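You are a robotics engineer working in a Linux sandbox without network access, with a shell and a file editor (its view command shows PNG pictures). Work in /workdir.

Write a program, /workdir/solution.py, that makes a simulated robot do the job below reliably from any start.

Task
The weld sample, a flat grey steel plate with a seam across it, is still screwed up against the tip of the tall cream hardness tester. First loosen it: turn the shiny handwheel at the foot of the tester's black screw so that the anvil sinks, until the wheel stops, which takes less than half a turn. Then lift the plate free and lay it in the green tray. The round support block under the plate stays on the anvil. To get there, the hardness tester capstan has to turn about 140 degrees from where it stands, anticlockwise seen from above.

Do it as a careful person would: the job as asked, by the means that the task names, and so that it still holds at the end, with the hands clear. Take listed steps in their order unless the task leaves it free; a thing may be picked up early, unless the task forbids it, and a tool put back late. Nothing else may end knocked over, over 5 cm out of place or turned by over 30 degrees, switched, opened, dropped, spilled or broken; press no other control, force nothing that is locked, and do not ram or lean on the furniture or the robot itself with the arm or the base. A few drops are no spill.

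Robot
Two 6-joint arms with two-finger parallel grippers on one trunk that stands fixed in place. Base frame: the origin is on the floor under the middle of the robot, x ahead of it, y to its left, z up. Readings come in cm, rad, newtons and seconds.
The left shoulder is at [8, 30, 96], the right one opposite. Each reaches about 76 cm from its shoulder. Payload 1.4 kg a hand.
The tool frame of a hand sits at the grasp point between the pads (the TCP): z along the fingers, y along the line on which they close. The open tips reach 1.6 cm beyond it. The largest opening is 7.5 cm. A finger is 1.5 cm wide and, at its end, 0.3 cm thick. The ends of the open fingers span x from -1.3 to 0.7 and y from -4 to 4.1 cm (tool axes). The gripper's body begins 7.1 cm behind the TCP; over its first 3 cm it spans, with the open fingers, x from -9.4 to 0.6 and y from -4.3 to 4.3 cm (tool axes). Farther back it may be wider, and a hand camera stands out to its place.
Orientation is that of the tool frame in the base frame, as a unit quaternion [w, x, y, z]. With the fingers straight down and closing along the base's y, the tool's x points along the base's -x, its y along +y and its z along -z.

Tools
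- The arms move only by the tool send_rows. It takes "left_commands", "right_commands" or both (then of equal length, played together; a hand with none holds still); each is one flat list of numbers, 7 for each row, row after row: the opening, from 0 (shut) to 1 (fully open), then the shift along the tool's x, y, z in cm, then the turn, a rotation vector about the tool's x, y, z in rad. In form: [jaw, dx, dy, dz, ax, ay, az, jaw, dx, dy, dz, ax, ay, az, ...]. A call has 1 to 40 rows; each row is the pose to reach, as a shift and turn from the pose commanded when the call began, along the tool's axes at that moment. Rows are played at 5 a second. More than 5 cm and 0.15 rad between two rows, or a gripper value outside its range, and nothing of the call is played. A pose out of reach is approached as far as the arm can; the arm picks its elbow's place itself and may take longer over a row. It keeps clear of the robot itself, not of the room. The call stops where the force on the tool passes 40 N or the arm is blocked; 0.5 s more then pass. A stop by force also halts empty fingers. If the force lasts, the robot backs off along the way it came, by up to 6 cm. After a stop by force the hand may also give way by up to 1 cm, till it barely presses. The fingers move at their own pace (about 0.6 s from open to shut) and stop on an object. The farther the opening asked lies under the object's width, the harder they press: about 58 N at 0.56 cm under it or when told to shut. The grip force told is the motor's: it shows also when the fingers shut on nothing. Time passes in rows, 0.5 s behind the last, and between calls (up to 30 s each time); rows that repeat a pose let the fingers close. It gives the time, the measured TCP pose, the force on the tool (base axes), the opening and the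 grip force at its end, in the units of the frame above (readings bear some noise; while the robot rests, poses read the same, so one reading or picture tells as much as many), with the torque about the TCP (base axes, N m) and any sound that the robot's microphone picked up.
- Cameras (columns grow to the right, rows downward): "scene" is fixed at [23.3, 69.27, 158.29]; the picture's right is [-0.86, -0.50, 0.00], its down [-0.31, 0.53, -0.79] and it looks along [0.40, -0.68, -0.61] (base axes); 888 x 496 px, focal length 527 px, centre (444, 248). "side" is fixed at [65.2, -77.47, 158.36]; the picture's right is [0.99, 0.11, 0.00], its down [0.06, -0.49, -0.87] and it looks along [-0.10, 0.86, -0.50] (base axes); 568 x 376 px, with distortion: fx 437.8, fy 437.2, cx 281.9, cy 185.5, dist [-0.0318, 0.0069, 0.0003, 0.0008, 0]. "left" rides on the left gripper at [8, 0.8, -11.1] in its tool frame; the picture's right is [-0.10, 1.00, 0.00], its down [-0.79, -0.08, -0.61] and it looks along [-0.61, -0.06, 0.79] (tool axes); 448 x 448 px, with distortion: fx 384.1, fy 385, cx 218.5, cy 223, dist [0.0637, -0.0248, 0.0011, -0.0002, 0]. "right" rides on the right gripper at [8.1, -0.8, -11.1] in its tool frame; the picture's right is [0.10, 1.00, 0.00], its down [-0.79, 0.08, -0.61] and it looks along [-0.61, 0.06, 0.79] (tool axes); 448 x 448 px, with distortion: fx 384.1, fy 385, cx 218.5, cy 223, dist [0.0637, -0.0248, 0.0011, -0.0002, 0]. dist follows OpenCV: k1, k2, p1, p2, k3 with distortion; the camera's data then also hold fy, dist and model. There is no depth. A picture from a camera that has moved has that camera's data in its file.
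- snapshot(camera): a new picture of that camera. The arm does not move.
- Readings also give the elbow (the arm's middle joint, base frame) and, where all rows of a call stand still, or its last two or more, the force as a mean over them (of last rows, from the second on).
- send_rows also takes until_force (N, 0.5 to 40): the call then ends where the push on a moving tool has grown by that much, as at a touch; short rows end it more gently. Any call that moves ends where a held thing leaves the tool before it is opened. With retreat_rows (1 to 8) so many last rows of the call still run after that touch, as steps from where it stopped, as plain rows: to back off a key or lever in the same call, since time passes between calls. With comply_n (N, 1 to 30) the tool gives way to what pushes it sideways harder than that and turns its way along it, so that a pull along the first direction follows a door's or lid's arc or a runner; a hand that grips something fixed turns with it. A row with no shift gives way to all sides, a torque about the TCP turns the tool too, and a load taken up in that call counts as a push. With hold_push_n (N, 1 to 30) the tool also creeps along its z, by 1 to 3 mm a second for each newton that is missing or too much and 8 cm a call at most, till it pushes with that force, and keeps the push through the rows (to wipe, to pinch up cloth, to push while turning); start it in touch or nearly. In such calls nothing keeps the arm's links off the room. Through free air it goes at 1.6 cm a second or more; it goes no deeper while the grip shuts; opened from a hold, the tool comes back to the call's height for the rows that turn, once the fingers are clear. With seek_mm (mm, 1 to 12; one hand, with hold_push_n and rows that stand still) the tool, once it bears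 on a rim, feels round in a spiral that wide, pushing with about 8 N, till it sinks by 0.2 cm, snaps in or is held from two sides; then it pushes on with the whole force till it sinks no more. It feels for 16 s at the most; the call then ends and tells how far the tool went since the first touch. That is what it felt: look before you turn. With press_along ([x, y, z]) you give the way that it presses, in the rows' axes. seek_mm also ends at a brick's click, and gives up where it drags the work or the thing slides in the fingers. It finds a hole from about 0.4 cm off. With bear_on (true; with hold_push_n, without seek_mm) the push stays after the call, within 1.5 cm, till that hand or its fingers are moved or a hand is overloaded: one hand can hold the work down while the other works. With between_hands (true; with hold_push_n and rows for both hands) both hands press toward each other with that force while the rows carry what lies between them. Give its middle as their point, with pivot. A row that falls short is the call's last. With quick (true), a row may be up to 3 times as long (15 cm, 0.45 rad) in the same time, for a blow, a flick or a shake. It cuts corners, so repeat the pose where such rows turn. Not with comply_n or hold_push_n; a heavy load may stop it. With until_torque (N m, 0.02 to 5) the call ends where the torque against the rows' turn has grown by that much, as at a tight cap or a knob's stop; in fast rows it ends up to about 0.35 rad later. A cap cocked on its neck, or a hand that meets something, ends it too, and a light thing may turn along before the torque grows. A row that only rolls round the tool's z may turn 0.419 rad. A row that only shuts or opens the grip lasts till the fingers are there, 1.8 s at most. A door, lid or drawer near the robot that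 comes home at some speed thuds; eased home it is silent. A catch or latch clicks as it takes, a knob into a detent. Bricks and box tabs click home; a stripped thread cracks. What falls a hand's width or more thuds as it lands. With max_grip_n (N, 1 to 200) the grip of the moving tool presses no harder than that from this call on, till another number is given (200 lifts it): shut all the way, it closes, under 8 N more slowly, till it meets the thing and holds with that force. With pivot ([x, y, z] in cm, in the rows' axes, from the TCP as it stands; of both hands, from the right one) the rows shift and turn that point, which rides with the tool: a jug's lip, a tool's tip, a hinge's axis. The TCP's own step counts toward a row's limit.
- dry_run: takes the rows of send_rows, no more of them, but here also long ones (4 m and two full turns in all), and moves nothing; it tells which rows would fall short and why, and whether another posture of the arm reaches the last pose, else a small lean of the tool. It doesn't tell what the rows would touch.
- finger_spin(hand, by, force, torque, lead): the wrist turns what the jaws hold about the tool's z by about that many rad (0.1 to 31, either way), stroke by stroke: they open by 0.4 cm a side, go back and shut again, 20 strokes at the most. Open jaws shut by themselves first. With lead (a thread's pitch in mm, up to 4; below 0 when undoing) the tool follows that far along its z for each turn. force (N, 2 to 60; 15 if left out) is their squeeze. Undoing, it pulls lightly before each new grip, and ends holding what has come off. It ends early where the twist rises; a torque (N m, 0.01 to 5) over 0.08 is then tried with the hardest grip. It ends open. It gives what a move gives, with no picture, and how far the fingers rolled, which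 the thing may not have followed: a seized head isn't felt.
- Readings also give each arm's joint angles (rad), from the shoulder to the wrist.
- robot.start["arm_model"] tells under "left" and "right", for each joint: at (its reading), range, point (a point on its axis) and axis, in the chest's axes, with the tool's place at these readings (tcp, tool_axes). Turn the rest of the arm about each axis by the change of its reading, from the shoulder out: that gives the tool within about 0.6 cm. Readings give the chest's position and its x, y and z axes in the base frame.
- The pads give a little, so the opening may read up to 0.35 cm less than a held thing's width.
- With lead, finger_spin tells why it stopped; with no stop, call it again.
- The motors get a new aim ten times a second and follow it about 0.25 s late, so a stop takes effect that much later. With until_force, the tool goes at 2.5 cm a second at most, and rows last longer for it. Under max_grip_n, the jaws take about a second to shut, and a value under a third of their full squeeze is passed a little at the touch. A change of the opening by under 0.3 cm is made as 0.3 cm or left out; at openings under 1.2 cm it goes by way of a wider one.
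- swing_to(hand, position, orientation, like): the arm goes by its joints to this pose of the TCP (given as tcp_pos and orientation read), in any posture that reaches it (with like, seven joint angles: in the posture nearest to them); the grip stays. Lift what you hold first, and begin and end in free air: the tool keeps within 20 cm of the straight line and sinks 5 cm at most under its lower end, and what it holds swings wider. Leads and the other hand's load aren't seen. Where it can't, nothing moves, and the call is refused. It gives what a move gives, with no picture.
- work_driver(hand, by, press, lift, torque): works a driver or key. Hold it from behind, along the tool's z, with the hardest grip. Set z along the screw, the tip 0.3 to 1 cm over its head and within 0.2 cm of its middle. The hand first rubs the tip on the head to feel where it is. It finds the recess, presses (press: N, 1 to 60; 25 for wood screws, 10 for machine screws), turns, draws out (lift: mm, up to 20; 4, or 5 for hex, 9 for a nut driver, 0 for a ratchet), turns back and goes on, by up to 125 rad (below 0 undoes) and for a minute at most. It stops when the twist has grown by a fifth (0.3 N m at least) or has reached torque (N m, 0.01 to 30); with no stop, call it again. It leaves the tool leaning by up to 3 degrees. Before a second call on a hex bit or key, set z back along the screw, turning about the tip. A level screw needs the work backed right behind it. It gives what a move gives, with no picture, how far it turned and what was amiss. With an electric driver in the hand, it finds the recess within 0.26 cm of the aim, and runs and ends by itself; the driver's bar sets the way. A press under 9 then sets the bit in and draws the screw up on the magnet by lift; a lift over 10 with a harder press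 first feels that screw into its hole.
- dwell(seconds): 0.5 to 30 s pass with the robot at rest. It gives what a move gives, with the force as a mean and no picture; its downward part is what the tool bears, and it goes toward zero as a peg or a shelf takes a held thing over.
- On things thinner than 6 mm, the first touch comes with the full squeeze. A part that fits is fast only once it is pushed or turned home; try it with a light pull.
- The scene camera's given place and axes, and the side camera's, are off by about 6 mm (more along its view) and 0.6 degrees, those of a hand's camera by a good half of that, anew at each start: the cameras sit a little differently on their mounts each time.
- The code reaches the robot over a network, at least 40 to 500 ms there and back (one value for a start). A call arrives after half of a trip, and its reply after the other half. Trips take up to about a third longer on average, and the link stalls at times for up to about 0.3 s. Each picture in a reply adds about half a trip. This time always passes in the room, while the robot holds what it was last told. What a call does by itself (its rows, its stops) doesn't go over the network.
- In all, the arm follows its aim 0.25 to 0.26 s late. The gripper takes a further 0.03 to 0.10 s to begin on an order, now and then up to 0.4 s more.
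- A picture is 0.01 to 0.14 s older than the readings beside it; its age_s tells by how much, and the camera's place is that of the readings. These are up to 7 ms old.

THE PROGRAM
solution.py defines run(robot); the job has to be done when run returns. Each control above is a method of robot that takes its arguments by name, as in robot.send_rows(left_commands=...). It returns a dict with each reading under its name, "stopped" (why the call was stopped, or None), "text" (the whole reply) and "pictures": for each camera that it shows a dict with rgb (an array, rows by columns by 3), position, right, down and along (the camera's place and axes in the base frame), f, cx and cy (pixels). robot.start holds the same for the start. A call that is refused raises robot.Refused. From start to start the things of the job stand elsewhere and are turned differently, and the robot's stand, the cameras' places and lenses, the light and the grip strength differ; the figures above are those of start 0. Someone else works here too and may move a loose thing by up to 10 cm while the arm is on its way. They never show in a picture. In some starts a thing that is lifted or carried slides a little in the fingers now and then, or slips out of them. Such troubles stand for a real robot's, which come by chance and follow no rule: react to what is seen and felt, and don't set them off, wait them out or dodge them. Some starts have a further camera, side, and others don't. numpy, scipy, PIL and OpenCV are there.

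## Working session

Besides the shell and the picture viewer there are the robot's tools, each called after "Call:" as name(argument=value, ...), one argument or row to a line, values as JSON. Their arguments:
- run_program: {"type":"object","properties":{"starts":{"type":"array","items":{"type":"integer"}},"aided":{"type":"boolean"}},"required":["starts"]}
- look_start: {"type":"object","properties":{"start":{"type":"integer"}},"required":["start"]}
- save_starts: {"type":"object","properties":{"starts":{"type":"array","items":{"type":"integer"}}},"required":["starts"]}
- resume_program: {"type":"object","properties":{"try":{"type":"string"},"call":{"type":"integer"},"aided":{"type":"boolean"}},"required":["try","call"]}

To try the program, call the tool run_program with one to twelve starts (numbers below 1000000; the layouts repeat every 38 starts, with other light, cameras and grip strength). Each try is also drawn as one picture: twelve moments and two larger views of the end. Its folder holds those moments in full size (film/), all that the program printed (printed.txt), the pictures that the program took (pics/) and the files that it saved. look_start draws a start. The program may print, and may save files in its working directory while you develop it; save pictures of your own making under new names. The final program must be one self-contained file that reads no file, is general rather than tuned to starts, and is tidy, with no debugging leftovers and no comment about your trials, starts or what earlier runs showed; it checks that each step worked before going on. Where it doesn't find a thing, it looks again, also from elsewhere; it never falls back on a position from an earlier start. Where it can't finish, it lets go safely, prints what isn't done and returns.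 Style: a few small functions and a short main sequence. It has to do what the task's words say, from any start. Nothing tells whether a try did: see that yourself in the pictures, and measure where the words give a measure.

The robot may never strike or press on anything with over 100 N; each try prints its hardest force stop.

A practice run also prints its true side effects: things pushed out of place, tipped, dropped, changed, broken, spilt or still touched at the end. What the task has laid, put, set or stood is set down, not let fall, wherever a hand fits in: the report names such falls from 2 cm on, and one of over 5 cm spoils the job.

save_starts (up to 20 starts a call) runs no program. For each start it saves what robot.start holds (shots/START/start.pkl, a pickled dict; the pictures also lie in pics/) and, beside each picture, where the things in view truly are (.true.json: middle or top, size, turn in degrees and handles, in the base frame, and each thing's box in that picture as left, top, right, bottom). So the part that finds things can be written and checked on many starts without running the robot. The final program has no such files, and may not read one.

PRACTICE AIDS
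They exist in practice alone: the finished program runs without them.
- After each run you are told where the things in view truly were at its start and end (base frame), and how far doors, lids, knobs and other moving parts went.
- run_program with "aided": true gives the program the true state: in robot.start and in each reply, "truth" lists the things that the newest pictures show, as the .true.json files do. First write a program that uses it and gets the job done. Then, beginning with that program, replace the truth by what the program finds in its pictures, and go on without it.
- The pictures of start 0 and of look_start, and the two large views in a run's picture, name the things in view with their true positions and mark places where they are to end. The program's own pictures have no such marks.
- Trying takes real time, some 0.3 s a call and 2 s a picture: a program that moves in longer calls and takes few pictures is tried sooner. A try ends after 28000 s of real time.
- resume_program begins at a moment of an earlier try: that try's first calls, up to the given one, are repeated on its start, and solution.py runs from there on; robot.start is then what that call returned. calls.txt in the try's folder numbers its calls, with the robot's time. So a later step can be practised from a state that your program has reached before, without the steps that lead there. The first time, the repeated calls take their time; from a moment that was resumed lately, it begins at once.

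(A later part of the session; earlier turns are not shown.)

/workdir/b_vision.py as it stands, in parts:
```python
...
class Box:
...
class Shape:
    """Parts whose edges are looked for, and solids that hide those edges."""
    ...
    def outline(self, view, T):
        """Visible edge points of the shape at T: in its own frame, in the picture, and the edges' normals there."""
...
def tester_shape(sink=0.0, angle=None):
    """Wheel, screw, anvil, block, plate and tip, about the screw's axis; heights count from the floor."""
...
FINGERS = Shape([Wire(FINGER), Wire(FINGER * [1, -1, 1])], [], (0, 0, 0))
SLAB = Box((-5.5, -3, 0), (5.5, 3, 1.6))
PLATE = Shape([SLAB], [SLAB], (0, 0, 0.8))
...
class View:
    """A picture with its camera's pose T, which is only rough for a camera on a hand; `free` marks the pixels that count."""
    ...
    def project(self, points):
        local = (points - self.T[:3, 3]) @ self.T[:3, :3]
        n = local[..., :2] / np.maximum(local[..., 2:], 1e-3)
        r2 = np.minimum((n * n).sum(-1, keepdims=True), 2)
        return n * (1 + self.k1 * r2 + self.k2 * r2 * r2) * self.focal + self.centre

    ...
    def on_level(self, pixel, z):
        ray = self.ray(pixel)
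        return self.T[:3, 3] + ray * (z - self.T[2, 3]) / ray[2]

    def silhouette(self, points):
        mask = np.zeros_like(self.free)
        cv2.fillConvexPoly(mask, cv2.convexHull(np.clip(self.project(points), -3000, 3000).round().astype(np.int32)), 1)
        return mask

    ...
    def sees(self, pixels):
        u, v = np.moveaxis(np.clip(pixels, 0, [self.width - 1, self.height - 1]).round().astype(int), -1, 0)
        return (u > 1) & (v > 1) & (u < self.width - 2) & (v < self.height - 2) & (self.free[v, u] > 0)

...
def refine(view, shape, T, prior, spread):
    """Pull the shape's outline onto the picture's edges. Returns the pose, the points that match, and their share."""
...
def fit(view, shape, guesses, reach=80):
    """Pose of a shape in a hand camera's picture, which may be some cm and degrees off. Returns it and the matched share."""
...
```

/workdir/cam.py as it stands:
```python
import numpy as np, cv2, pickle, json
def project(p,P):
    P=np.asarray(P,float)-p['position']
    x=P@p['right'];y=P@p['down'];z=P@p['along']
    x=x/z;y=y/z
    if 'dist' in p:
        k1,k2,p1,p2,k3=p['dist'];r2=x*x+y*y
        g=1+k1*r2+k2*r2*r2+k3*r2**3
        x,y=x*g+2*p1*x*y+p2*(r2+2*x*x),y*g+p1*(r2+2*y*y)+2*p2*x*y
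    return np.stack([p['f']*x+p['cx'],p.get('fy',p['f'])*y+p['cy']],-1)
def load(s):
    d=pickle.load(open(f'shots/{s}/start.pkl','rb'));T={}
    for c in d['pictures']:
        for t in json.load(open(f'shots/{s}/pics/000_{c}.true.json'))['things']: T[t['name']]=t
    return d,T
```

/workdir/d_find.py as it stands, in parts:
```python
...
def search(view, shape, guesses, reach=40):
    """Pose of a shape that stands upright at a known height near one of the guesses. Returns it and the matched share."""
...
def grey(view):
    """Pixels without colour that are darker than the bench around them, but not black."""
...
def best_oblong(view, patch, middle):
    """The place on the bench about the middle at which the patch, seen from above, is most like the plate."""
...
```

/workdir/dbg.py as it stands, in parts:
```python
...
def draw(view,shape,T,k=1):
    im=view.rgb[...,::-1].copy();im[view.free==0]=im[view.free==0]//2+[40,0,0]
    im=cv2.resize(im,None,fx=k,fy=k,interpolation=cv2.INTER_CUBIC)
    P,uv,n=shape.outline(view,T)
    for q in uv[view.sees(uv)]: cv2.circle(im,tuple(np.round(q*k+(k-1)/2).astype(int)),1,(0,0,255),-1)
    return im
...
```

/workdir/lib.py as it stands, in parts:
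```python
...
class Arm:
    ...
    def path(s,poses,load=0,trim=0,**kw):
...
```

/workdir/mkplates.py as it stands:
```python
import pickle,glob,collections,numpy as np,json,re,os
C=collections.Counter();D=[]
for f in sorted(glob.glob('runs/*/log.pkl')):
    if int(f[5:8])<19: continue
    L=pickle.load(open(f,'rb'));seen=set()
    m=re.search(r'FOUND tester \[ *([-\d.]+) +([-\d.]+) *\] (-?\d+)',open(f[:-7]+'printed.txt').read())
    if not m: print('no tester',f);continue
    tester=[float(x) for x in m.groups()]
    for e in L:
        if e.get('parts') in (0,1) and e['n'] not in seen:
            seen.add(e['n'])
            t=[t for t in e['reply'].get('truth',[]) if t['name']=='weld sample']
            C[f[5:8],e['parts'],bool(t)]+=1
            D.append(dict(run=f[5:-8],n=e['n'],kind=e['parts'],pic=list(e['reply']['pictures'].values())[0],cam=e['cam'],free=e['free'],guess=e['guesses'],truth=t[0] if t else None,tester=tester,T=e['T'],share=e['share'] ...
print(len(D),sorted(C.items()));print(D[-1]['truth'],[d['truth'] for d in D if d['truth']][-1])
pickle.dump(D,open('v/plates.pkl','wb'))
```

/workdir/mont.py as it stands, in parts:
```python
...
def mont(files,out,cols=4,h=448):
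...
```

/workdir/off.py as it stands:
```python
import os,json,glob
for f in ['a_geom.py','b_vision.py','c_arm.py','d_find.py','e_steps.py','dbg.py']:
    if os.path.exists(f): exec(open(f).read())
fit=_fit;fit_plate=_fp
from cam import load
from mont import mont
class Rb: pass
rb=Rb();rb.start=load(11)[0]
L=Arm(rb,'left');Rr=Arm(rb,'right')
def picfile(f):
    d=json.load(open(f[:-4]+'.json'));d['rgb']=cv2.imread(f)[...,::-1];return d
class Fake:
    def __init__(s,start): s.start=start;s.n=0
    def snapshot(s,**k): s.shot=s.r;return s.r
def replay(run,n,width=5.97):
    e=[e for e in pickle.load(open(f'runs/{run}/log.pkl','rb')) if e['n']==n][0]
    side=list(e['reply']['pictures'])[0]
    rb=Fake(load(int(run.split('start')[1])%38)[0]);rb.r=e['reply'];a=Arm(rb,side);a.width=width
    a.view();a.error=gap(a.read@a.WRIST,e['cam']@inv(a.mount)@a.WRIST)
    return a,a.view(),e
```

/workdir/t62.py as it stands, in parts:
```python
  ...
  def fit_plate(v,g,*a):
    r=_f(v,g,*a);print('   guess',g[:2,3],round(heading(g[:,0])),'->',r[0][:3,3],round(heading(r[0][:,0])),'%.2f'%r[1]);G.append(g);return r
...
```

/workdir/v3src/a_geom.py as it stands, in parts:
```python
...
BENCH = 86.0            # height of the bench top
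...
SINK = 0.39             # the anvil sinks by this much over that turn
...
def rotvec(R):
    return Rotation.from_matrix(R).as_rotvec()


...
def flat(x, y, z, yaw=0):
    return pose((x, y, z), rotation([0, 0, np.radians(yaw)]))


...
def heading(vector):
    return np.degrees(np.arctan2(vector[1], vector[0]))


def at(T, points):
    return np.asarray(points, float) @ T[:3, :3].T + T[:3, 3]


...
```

```bash
cd /workdir && cat >> mkplates.py <<'EOF'
import cv2
F=[]
for f in sorted(glob.glob('runs/*/printed.txt')):
    if int(f[5:8])<20: continue
    txt=open(f).read();r=f[:-11]
    m=re.search(r'FOUND tester \[ *([-\d.]+) +([-\d.]+) *\] (-?\d+)',txt)
    if not m or not os.path.exists(r+'calls.txt'): continue
    calls=[int(l.split()[0]) for l in open(r+'calls.txt') if l.strip().endswith('snapshot')]
    pics=[p for p in sorted(glob.glob(r+'pics/*.png')) if '/000_' not in p]
    if len(calls)!=len(pics): print('mismatch',r);continue
    P=dict(zip(calls,pics));n=0
    for l in txt.split('\n'):
        k=re.match(r'#(\d+)',l)
        if k: n=int(k.group(1))
        t=re.match(r'FOUND tray.*plate \[([-\d.]+), ([-\d.]+), 86.8\] ([-\d.]+) 0',l)
        if t and 'scene' in P.get(n+1,''):
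            d=json.load(open(P[n+1][:-4]+'.json'));d['rgb']=cv2.imread(P[n+1])[...,::-1].copy();x,y,yaw=map(float,t.groups())
            F.append(dict(run=r[5:-1],n=n+1,kind=2,pic=d,cam=None,truth=dict(centre=[x,y,86.8],yaw=yaw,tilt=0),tester=[float(x) for x in m.groups()]))
print(len(F));pickle.dump(D+F,open('v/plates.pkl','wb'))
EOF
python3 mkplates.py | tail -3
cat > pl.py <<'EOF'
import sys
exec(open('off.py').read().replace("class Rb: pass","true_mount=_tm\nclass Rb: pass"))
np.set_printoptions(precision=1,suppress=True,linewidth=200)
D=pickle.load(open('v/plates.pkl','rb'))
def pv(d):
    v=View(d['pic'],d['cam'] is not None)
    if d['cam'] is not None: v.T=d['cam'];v.free=np.unpackbits(d['free']).reshape(448,448)
    return v
def pt(d): return flat(*d['truth']['centre'][:2],BENCH,d['truth']['yaw'])
def tt(d): return flat(*d['tester'][:2],0,d['tester'][2])
from multiprocessing import Pool
cv2.setNumThreads(1)
EOF
cat > t63.py <<'EOF'
exec(open('pl.py').read())
def job(i):
    d=D[i]
    if d['truth']['centre'][2]>87 or d['truth']['tilt']>2: return None
    v=pv(d);G=pt(d)
    if v.sees(PLATE.outline(v,G)[1]).mean()<.15: return None
    T,s=fit_plate(v,G);ins=v.silhouette(at(T,SLAB.corners))&v.free
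    rgb=cv2.blur(v.rgb,(3,3)).astype(np.float32)+5;light=rgb.mean(-1);b=cv2.morphologyEx(light,cv2.MORPH_CLOSE,np.ones((181,181),np.uint8))
    q=np.percentile((light/b)[cv2.erode(ins,np.ones((3,3),np.uint8))>0],[10,50,90]) if ins.sum()>60 else np.zeros(3)
    return T,s,v.sees(PLATE.outline(v,T)[1]).mean(),q
with Pool(2) as p: R=p.map(job,range(len(D)),8)
pickle.dump(R,open('v/plate_gt.pkl','wb'))
for k in 0,1,2:
    S=[r for r,d in zip(R,D) if r and d['kind']==k];print(k,len(S),np.percentile([r[1] for r in S],[0,5,25,50])*100,np.percentile([r[3] for r in S if r[1]>.55],[0,5,50,95,100],axis=0).T*100)
EOF
time OMP_NUM_THREADS=1 python3 t63.py
```

```text
420 [(('020', 0, True), 33), (('020', 1, True), 30), (('021', 1, True), 40), (('022', 0, True), 10), (('022', 1, True), 28), (('023', 0, True), 6), (('023', 1, True), 19), (('024', 0, True), 6), (('024', 1, True), 17), (('026', 0, True), 3), (('026', 1, True), 11), (('027', 0, True), 7), (('027', 1, True), 22), (('029', 0, True), 2), (('029', 1, True), 8), (('030', 0, True), 6), (('030', 1, True), 25), (('037', 0, True), 7), (('037', 1, True), 29), (('038', 0, True), 2), (('038', 1, True), 20), (('041', 0, True), 3), (('041', 1, True), 7), (('042', 0, True), 1), (('042', 1, True), 10), (('043', 0, True), 11), (('043', 1, True), 22), (('044', 0, True), 11), (('044', 1, True), 24)]
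{'name': 'weld sample', 'centre': [58.6, -6.1, 86.8], 'size': [11.0, 6.0, 1.6], 'yaw': -179.0, 'tilt': 0, 'foot_top_z': [86.0, 87.6]} {'name': 'weld sample', 'centre': [58.6, -6.1, 86.8], 'size': [11.0, 6.0, 1.6], 'yaw': -179.0, 'tilt': 0, 'foot_top_z': [86.0, 87.6]}
129
0 91 [50.  59.3 65.6 71.9] [[32.4 36.4 45.9 49.8 55.8]
 [47.4 49.1 51.4 57.1 57.8]
 [49.7 51.8 55.2 76.2 82.3]]
1 310 [29.5 58.3 75.2 79.2] [[28.5 34.8 42.7 50.2 60.2]
 [39.7 44.3 50.7 57.1 68.9]
 [46.1 50.8 56.1 71.7 84.3]]
2 129 [10.4 20.6 26.1 37.1] [[38.3 38.9 49.6 57.6 58.4]
 [53.2 54.2 61.4 72.3 76.7]
 [56.7 57.6 66.5 79.4 81.2]]
real	5m51.843s
user	9m46.808s
sys	1m40.606s
```

```bash
cd /workdir && cat > t64.py <<'EOF'
exec(open('pl.py').read())
R=pickle.load(open('v/plate_gt.pkl','rb'))
def maps(v):
    rgb=cv2.blur(v.rgb,(3,3)).astype(np.float32)+5;light=rgb.mean(-1);b=cv2.morphologyEx(light,cv2.MORPH_CLOSE,np.ones((181,181),np.uint8));r=light/b
    ok=(r>.2)&(np.ptp(rgb,axis=-1)<.25*light);k=np.ones((5,5),np.uint8)
    c=lambda m:cv2.morphologyEx(m.astype(np.float32),cv2.MORPH_CLOSE,k)*v.free
    ok2=(r>.28)&(np.ptp(rgb,axis=-1)<.2*light)
    return dict(b80=c(ok&(r<.8)),b70=c(ok&(r<.7)),b62=c(ok&(r<.62)),g=c(ok*np.clip((.8-r)/.25,0,1)),g2=c(ok*np.clip((.72-r)/.15,0,1)),g3=c(ok2*np.clip((.72-r)/.15,0,1)),g4=c(ok*np.exp(-((r-.52)/.13)**2)))
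def job(i):
    d=D[i];v=pv(d);T=R[i][0] if d['kind']<2 else pt(d);tester=tt(d)
    mid=v.on_level(v.project(at(T,PLATE.middle)),BENCH+.8);out={}
    front=at(tester,Box((-34,-75,BENCH),(0,40,BENCH+1.6)).corners)
    for name,m in maps(v).items():
        m=m*v.silhouette(front);out[name]=9
        for k in range(5):
            g=best_oblong(v,m,front.mean(0));m[v.silhouette(at(g,SLAB.corners))>0]=0
            if norm(g[:2,3]-mid[:2])<3.5 and abs((heading(g[:,0])-heading(T[:,0])+90)%180-90)<22: out[name]=k;break
    return out
if __name__=='__main__':
  idx=[i for i,r in enumerate(R) if r and r[2]>.7 and (D[i]['kind']==0 or D[i]['kind']==1 and i%3==0 and r[1]>.5 or D[i]['kind']==2 and i%3==0)]
  with Pool(2) as p: O=p.map(job,idx,4)
  for kind in 0,1,2:
    o=[x for x,i in zip(O,idx) if D[i]['kind']==kind];print('kind',kind,len(o))
    for name in o[0]: print('  ',name,[sum(x[name]<=k for x in o) for k in (0,1,2,4)])
  pickle.dump((idx,O),open('v/recall.pkl','wb'))
EOF
time OMP_NUM_THREADS=1 python3 t64.py
```

```text
kind 0 79
   b80 [54, 62, 67, 69]
   b70 [71, 72, 73, 73]
   b62 [76, 76, 76, 76]
   g [73, 73, 73, 73]
   g2 [74, 75, 75, 75]
   g3 [75, 76, 76, 76]
   g4 [76, 76, 76, 76]
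kind 1 90
   b80 [57, 69, 70, 71]
   b70 [75, 80, 80, 80]
   b62 [82, 86, 87, 87]
   g [76, 80, 80, 80]
   g2 [78, 82, 83, 83]
   g3 [78, 82, 83, 83]
   g4 [68, 70, 72, 72]
kind 2 43
   b80 [4, 6, 11, 14]
   b70 [8, 15, 15, 17]
   b62 [7, 8, 8, 12]
   g [7, 9, 10, 16]
   g2 [7, 8, 9, 14]
   g3 [8, 10, 11, 14]
   g4 [5, 6, 10, 16]
real	2m11.526s
user	4m13.744s
sys	0m1.768s
```

```bash
cd /workdir && cat > t65.py <<'EOF'
__name__='x';exec(open('t64.py').read())
idx,O=pickle.load(open('v/recall.pkl','rb'));ims=[]
for i,o in zip(idx,O):
    d=D[i]
    if d['kind']<2 and o['b62']>1:
        v=pv(d);im=draw(v,PLATE,R[i][0]);im[maps(v)['b62']>0,1]=200;ims.append(im);print(d['run'],d['n'],d['kind'],d['truth']['centre'],R[i][0][:3,3],'%.2f'%R[i][1])
for i in [i for i in idx if D[i]['kind']==2][::7][:6]:
    d=D[i];v=pv(d);u=v.project(at(pt(d),PLATE.middle)).astype(int);im=draw(v,PLATE,R[i][0]);im[maps(v)['b70']>0,1]=200
    im=np.pad(im,((60,60),(60,60),(0,0)))[u[1]:u[1]+120,u[0]:u[0]+120];ims.append(cv2.resize(im,(448,448)))
mont(ims,'m.png',4,330)
EOF
python3 t65.py
```

```text
023_start0 55 1 [57.4, 23.2, 86.8] [58.1 23.6 86.4] 0.89
026_start48 88 1 [56.2, -2.2, 86.8] [57.2 -2.6 86.1] 0.54
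026_start48 111 1 [56.2, -2.2, 86.8] [57.  -2.5 85.7] 0.87
043_start51 68 1 [56.1, 1.1, 86.8] [54.4 -1.1 88. ] 0.73
043_start61 74 0 [53.7, 10.9, 86.8] [53.9 12.4 85.6] 0.69
044_start50 108 0 [54.4, 4.3, 86.8] [55.8  5.  85.3] 0.50
044_start52 81 0 [60.4, -2.0, 86.8] [62.7 -0.4 88.6] 0.80
```

View /workdir/m.png

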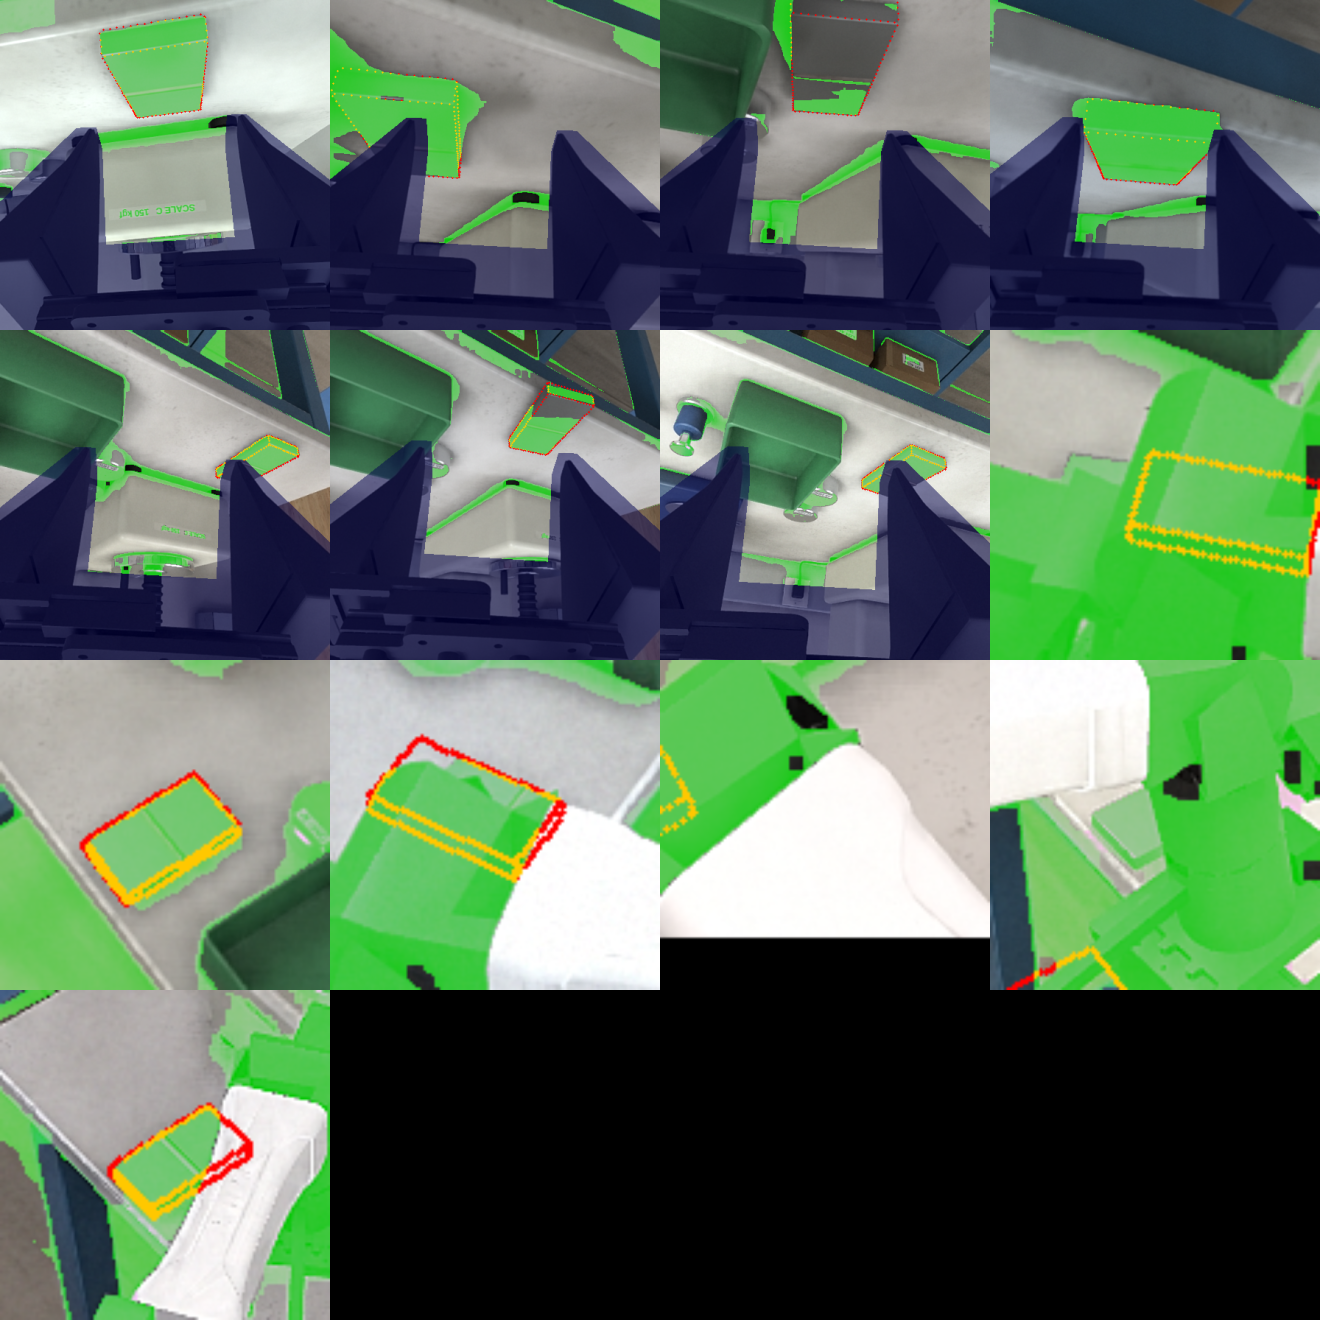

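```bash
cd /workdir && cat > t66.py <<'EOF'
__name__='x';exec(open('t64.py').read());__name__='__main__'
def job2(i):
    d=D[i];v=pv(d);tester=tt(d);pool=[]
    front=at(tester,Box((-34,-75,BENCH),(0,40,BENCH+1.6)).corners)
    if d['kind']==0:
        M=maps(v)
        for name in 'b62','b80':
            m=M[name]*v.silhouette(front)
            for k in range(2):
                g=best_oblong(v,m,front.mean(0));m[v.silhouette(at(g,SLAB.corners))>0]=0
                for x,y in (0,0),(3,0),(-3,0): pool.append((name,k,x,y,g,*fit(v,PLATE,[g@flat(x,y,0,yaw) for yaw in (0,-12,12)],50)))
    else:
        g=d['guess'][0]
        for x,y in list(product((0,3,-3),repeat=2))+[(0,7),(0,-7),(7,0),(-7,0),(5,5),(-5,-5),(5,-5),(-5,5)]: pool.append(('guess',0,x,y,g,*fit(v,PLATE,[g@flat(x,y,0)])))
    return pool
job2.__module__='__main__'
idx=[i for i,d in enumerate(D) if d['kind']==0 or d['kind']==1 and R[i] and (i%2==0 or R[i][1]<.62)]
print(len(idx))
with Pool(2) as p: O=p.map(job2,idx,2)
pickle.dump((idx,O),open('v/pools.pkl','wb'))
EOF
export MALLOC_TRIM_THRESHOLD_=1000000000 MALLOC_MMAP_THRESHOLD_=1000000000; time OMP_NUM_THREADS=1 python3 t66.py
```

```text
273
real	7m55.698s
user	15m17.044s
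sys	0m1.001s
```

```bash
cd /workdir && cat > t67.py <<'EOF'
exec(open('pl.py').read())
R=pickle.load(open('v/plate_gt.pkl','rb'));idx,O=pickle.load(open('v/pools.pkl','rb'))
def K(n): return np.ones((n,n),np.uint8)
def feats(j):
    i=idx[j];d=D[i];v=pv(d);patch=grey(v);out=[]
    rgb=cv2.blur(v.rgb,(3,3)).astype(np.float32)+5;light=rgb.mean(-1);cl=np.ptp(rgb,axis=-1)<.25*light
    for p in O[j]:
        T,share=p[-2:];sil=v.silhouette(at(T,SLAB.corners));inside=sil&v.free;f={}
        spilt=np.count_nonzero(cv2.dilate(inside,K(21))&patch>inside)
        f['old']=share*np.count_nonzero(inside&patch)/(np.count_nonzero(inside)+.4*spilt+1)
        shade=np.median(light[inside>0]) if inside.any() else 0
        for hi in 1.1,1.2:
          like=(light<hi*shade)&(light>.5*shade)&cl;full=(light<1.35*shade)&(light>.6*shade)&cl
          filled=np.count_nonzero(full&(inside>0)&(patch>0))/(inside.sum()+1)
          for w in 11,21:
            ring=(cv2.dilate(sil,K(w))>cv2.dilate(sil,K(3)))&(v.free>0);sp=(np.count_nonzero(like&ring)+1)/(ring.sum()+1)
            f[f'ring{hi}_{w}']=share*filled*(1-sp)
            f[f'rng2{hi}_{w}']=share*filled*(1-sp)**2
        shown=v.sees(PLATE.outline(v,T)[1]).mean()
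        ok=R[i] is not None and norm(at(T,PLATE.middle)-at(R[i][0],PLATE.middle))<1.6 and abs((heading(T[:,0])-heading(R[i][0][:,0])+90)%180-90)<8
        near=R[i] is not None and norm(at(T,PLATE.middle)-at(R[i][0],PLATE.middle))<2.6 and abs((heading(T[:,0])-heading(R[i][0][:,0])+90)%180-90)<15
        out.append((ok,near,shown,f))
    return out
if __name__=='__main__':
  with Pool(2) as p: F=p.map(feats,range(len(idx)),4)
  pickle.dump(F,open('v/feats.pkl','wb'))
  for kind in 0,1:
    print('kind',kind)
    for name in F[0][0][3]:
        good=[];bad=[]
        for i,f in zip(idx,F):
            if D[i]['kind']!=kind: continue
            s=lambda x:x[3][name]*(x[2] if kind==0 else 1)
            if any(x[0] for x in f) and (kind or R[i][2]>.8): good.append(max(s(x) for x in f if x[0]))
            bad.append(max([s(x) for x in f if not x[1]]+[0]))
        print('%-12s'%name,len(good),'good',np.sort(good)[[0,1,2,4,8,16,len(good)//2]]*100,'bad',np.sort(bad)[::-1][[0,1,2,4,8,16]]*100)
EOF
export MALLOC_TRIM_THRESHOLD_=1000000000 MALLOC_MMAP_THRESHOLD_=1000000000; time OMP_NUM_THREADS=1 python3 t67.py
```

```text
kind 0
old          70 good [50.6 53.2 53.8 56.5 58.9 63.8 71.9] bad [64.  61.7 60.7 60.4 58.9 52.6]
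ring1.1_11   70 good [39.7 49.1 51.2 51.9 54.8 57.  70.6] bad [66.9 62.8 62.3 60.4 56.2 50.2]
rng21.1_11   70 good [32.6 34.4 36.9 38.9 48.5 52.  67.6] bad [62.9 62.7 61.7 59.2 54.5 46.4]
ring1.1_21   70 good [38.8 48.  51.3 53.8 55.  58.  72.6] bad [62.8 61.8 60.8 59.8 56.2 50.6]
rng21.1_21   70 good [28.7 32.8 42.  43.6 50.6 53.1 71.1] bad [62.8 61.8 59.8 59.2 53.1 47.4]
ring1.2_11   70 good [37.  41.5 46.3 47.7 52.8 55.6 67.9] bad [65.8 62.8 61.9 58.5 54.7 48.8]
rng21.2_11   70 good [26.3 26.7 29.9 33.8 41.5 48.8 58.3] bad [62.7 60.7 58.5 57.5 51.6 45. ]
ring1.2_21   70 good [36.8 42.7 48.6 50.3 54.3 56.1 71. ] bad [62.8 59.6 59.5 57.3 53.3 48.7]
rng21.2_21   70 good [22.8 29.5 36.2 36.4 44.8 50.2 64. ] bad [62.8 55.4 55.1 51.9 50.5 44.9]
kind 1
old          158 good [25.4 30.2 31.9 47.7 54.8 60.7 79.6] bad [86.9 84.9 83.9 81.3 76.8 74.2]
ring1.1_11   158 good [14.  18.7 23.7 31.5 37.7 45.2 79. ] bad [72.9 70.8 67.6 65.5 59.6 56.4]
rng21.1_11   158 good [ 3.2 14.2 16.7 21.3 25.2 34.1 78.3] bad [72.9 61.  60.5 58.  52.9 47.4]
ring1.1_21   158 good [19.5 19.9 23.2 36.9 39.  47.3 79. ] bad [72.9 67.2 66.5 65.3 60.6 57.5]
rng21.1_21   158 good [ 6.4 15.4 16.7 23.9 28.4 36.5 78.5] bad [72.9 61.  60.6 57.7 52.9 49.1]
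ring1.2_11   158 good [13.  18.1 20.9 28.5 36.  43.9 77.2] bad [72.9 65.7 65.3 61.  58.8 53.8]
rng21.2_11   158 good [ 2.7 13.3 13.5 15.1 23.6 31.2 76.2] bad [72.9 61.  60.5 52.9 50.2 43. ]
ring1.2_21   158 good [16.2 19.  21.6 31.7 37.  44.5 78.1] bad [72.9 66.7 66.2 62.7 59.  54.7]
rng21.2_21   158 good [ 4.2 14.5 14.6 19.7 25.8 33.6 76.2] bad [72.9 61.  60.6 54.1 50.2 44.5]
real	0m14.165s
user	0m22.275s
sys	0m0.526s
```

```bash
cd /workdir && cat > t68.py <<'EOF'
exec(open('pl.py').read())
R=pickle.load(open('v/plate_gt.pkl','rb'));idx,O=pickle.load(open('v/pools.pkl','rb'));F=pickle.load(open('v/feats.pkl','rb'))
name=sys.argv[1];ims=[]
for kind in 0,1:
    L_=[]
    for j,(i,f) in enumerate(zip(idx,F)):
        if D[i]['kind']!=kind: continue
        s=[x[3][name]*(x[2] if kind==0 else 1)*(not x[1]) for x in f];k=int(np.argmax(s))
        g=max([x[3][name]*(x[2] if kind==0 else 1) for x in f if x[1]]+[0]);L_.append((s[k],g,j,k))
    for s,g,j,k in sorted(L_)[::-1][:10]:
        d=D[idx[j]];T=O[j][k][-2];im=draw(pv(d),PLATE,T);cv2.putText(im,'%s %d %.2f g%.2f z%.1f t%.0f'%(d['run'][:3]+d['run'][9:],d['n'],s,g,at(T,PLATE.middle)[2]-86.8,np.degrees(np.arccos(T[2,2]))),(5,440),0,.6,(0,255,255),2);ims.append(im)
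mont(ims,'m.png',5,330)
EOF
python3 t68.py ring1.1_21
```

```text
(no output)
```

View /workdir/m.png

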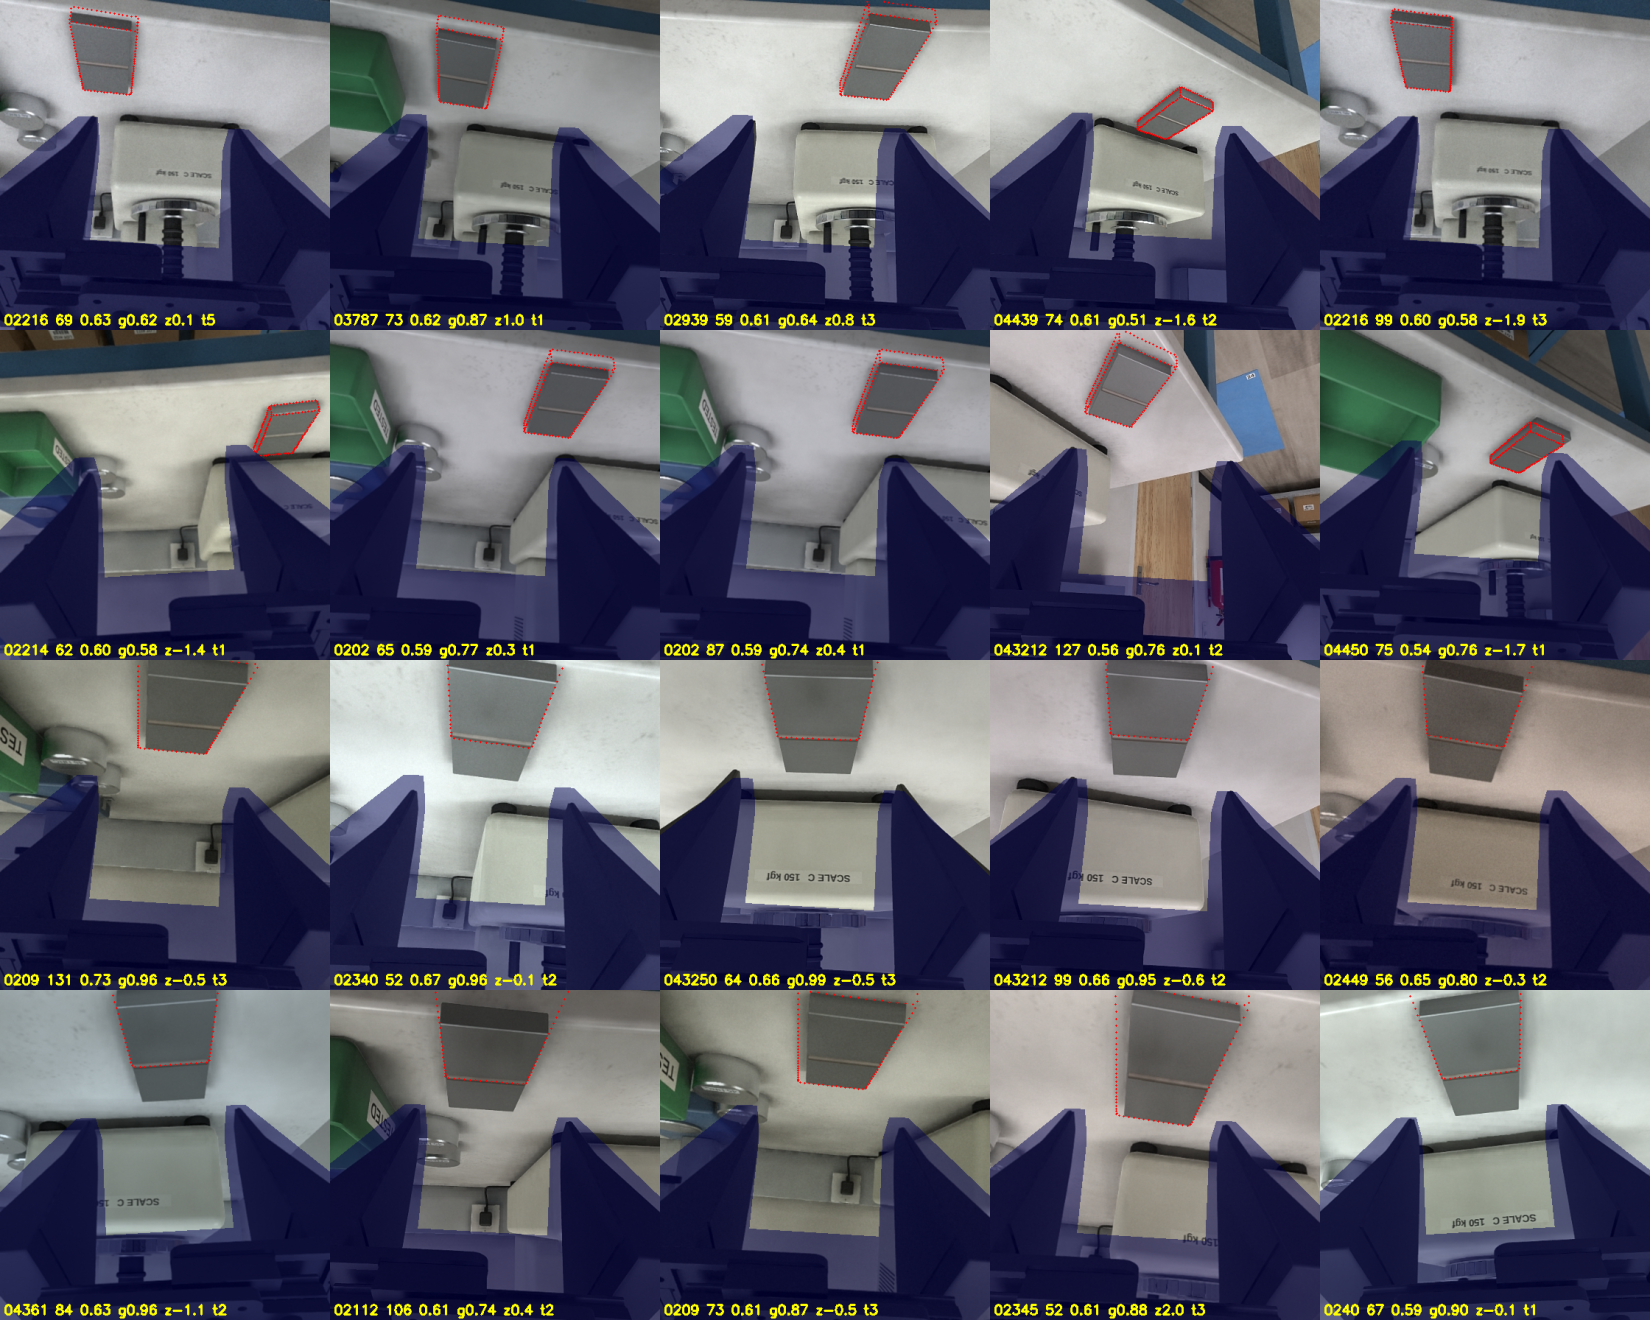

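```bash
cd /workdir && cat > t69.py <<'EOF'
exec(open('pl.py').read())
R=pickle.load(open('v/plate_gt.pkl','rb'));idx,O=pickle.load(open('v/pools.pkl','rb'));F=pickle.load(open('v/feats.pkl','rb'))
name=sys.argv[1];ims=[];L_=[]
for j,(i,f) in enumerate(zip(idx,F)):
    if D[i]['kind']!=1 or not any(x[0] for x in f): continue
    s=[x[3][name]*x[0] for x in f];k=int(np.argmax(s))
    g=max([x[3][name] for x in f if not x[1]]+[0]);L_.append((s[k],g,j,k))
for s,g,j,k in sorted(L_)[:20]:
    d=D[idx[j]];T=O[j][k][-2];im=draw(pv(d),PLATE,T);cv2.putText(im,'%s %d %.2f b%.2f old%.2f sh%.2f'%(d['run'][:3]+d['run'][9:],d['n'],s,g,F[j][k][3]['old'],O[j][k][-1]),(5,440),0,.6,(0,255,255),2);ims.append(im)
mont(ims,'m.png',5,330)
EOF
python3 t69.py ring1.1_21
```

```text
(no output)
```

View /workdir/m.png

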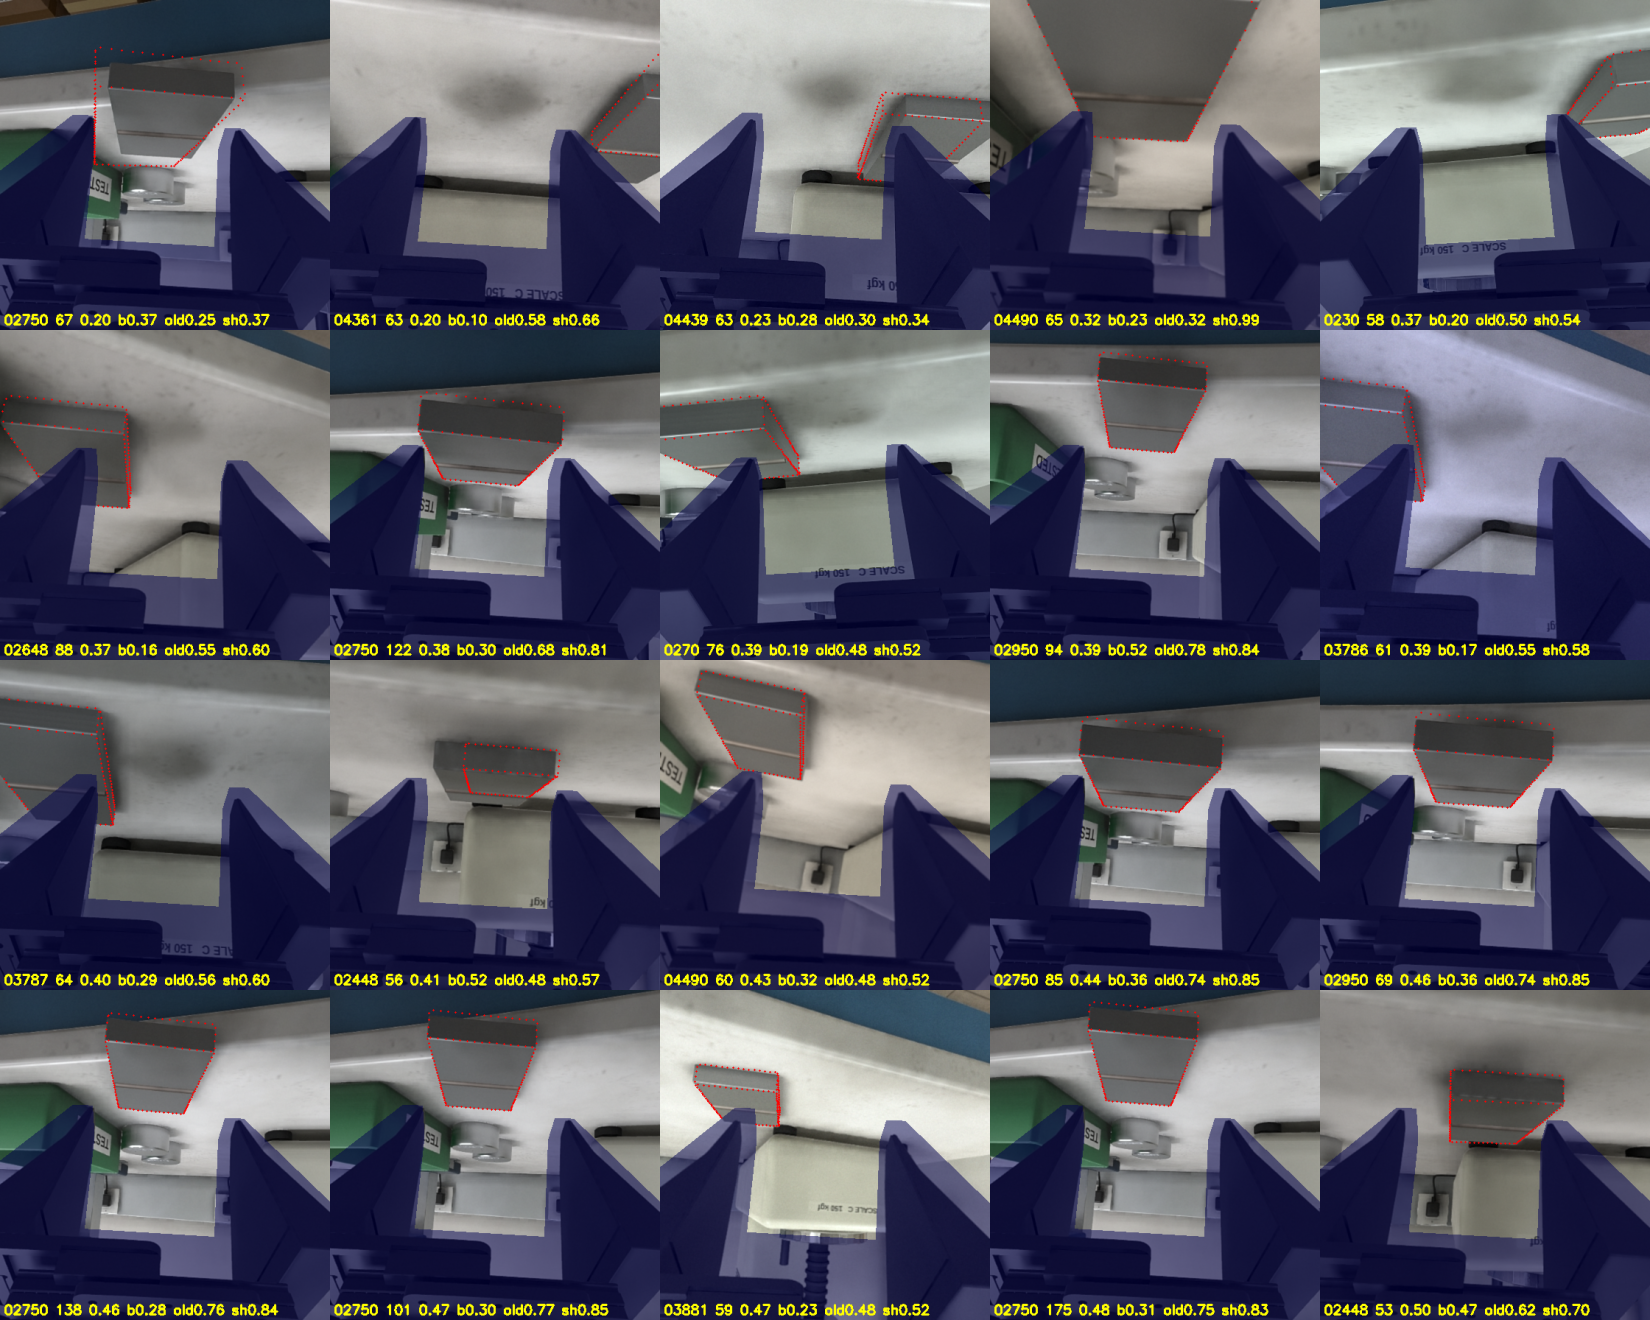

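```bash
cd /workdir && cat > t70.py <<'EOF'
exec(open('pl.py').read())
R=pickle.load(open('v/plate_gt.pkl','rb'))
idx=[i for i,d in enumerate(D) if d['kind']==1 and R[i] and R[i][1]>.7 and R[i][2]>.9][::3]
V=[pv(D[i]) for i in idx];print(len(V))
for l,w,h in [(5.5,3,h) for h in (1.6,1.5,1.4,1.3,1.2,1.1)]+[(5.3,3,1.4),(5.7,3,1.4)]:
    b=Box((-l,-w,1.6-h),(l,w,1.6));S=Shape([b],[b],(0,0,.8))
    r=[refine(v,S,R[i][0],pt(D[i]) if abs((heading(R[i][0][:,0])-D[i]['truth']['yaw']+180)%360-180)<90 else pt(D[i])@flat(0,0,0,180),[3,3,3,.06,.06,.08]) for i,v in zip(idx,V)]
    print(l,w,h,'%.3f'%np.mean([x[2] for x in r]),np.mean([x[0][2,3] for x in r]).round(2),np.degrees(np.mean([rotvec(x[0][:3,:3]@flat(0,0,0,-heading(x[0][:,0]))[:3,:3]) for x in r],0)))
EOF
OMP_NUM_THREADS=1 python3 t70.py
```

```text
76
5.5 3 1.6 0.845 86.08 [-0.1 -0.4  0. ]
5.5 3 1.5 0.888 86.08 [-0.1 -0.4  0. ]
5.5 3 1.4 0.921 86.09 [-0.1 -0.4  0. ]
5.5 3 1.3 0.881 86.09 [-0.2 -0.5  0. ]
5.5 3 1.2 0.850 86.09 [-0.1 -0.4  0. ]
5.5 3 1.1 0.850 86.09 [-0.1 -0.4  0. ]
5.3 3 1.4 0.813 86.12 [-0.1 -1.2  0. ]
5.7 3 1.4 0.857 86.06 [-0.1  0.2  0. ]
```

```bash
cd /workdir && sed -i 's/SLAB = Box((-5.5, -3, 0), (5.5, 3, 1.6))/SLAB = Box((-5.5, -3, 0), (5.5, 3, 1.4))/' b_vision.py && cat > t71.py <<'EOF'
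exec(open('pl.py').read())
V=[]
for f in sorted(glob.glob('runs/04[34]*/log.pkl')):
    for e in pickle.load(open(f,'rb')):
        if e['parts']==7 and e['cam'][2,2]>.6 and e['share']>.55:
            side=list(e['reply']['pictures'])[0];v=View(e['reply']['pictures'][side],True);v.T=e['cam'];v.free=np.unpackbits(e['free']).reshape(448,448);V.append((v,e))
print(len(V));ims=[]
for lo,hi in (118.4,120),(118.4,119.8),(118.6,120):
    S=tester_shape(SINK);b=Box((-7.7,-3,lo-SINK),(3.3,3,hi-SINK));S.parts[4]=S.solids[4]=b
    r=[refine(v,S,e['T'],e['guesses'][0],[3,3,3,.06,.06,.08]) for v,e in V]
    print(lo,hi,'%.3f'%np.mean([x[2] for x in r]),10*np.mean([at(x[0],(-7,0,119))-at(e['T'],(-7,0,119)) for x,(v,e) in zip(r,V)],0))
    ims.append(draw(V[3][0],S,r[3][0],2))
mont(ims,'m.png',3,600)
EOF
OMP_NUM_THREADS=1 python3 t71.py
```

```text
30
118.4 120 0.670 [-0.  0. -0.]
118.4 119.8 0.704 [-1.7  0.4 -0.1]
118.6 120 0.711 [-2.2  0.5 -2. ]
```

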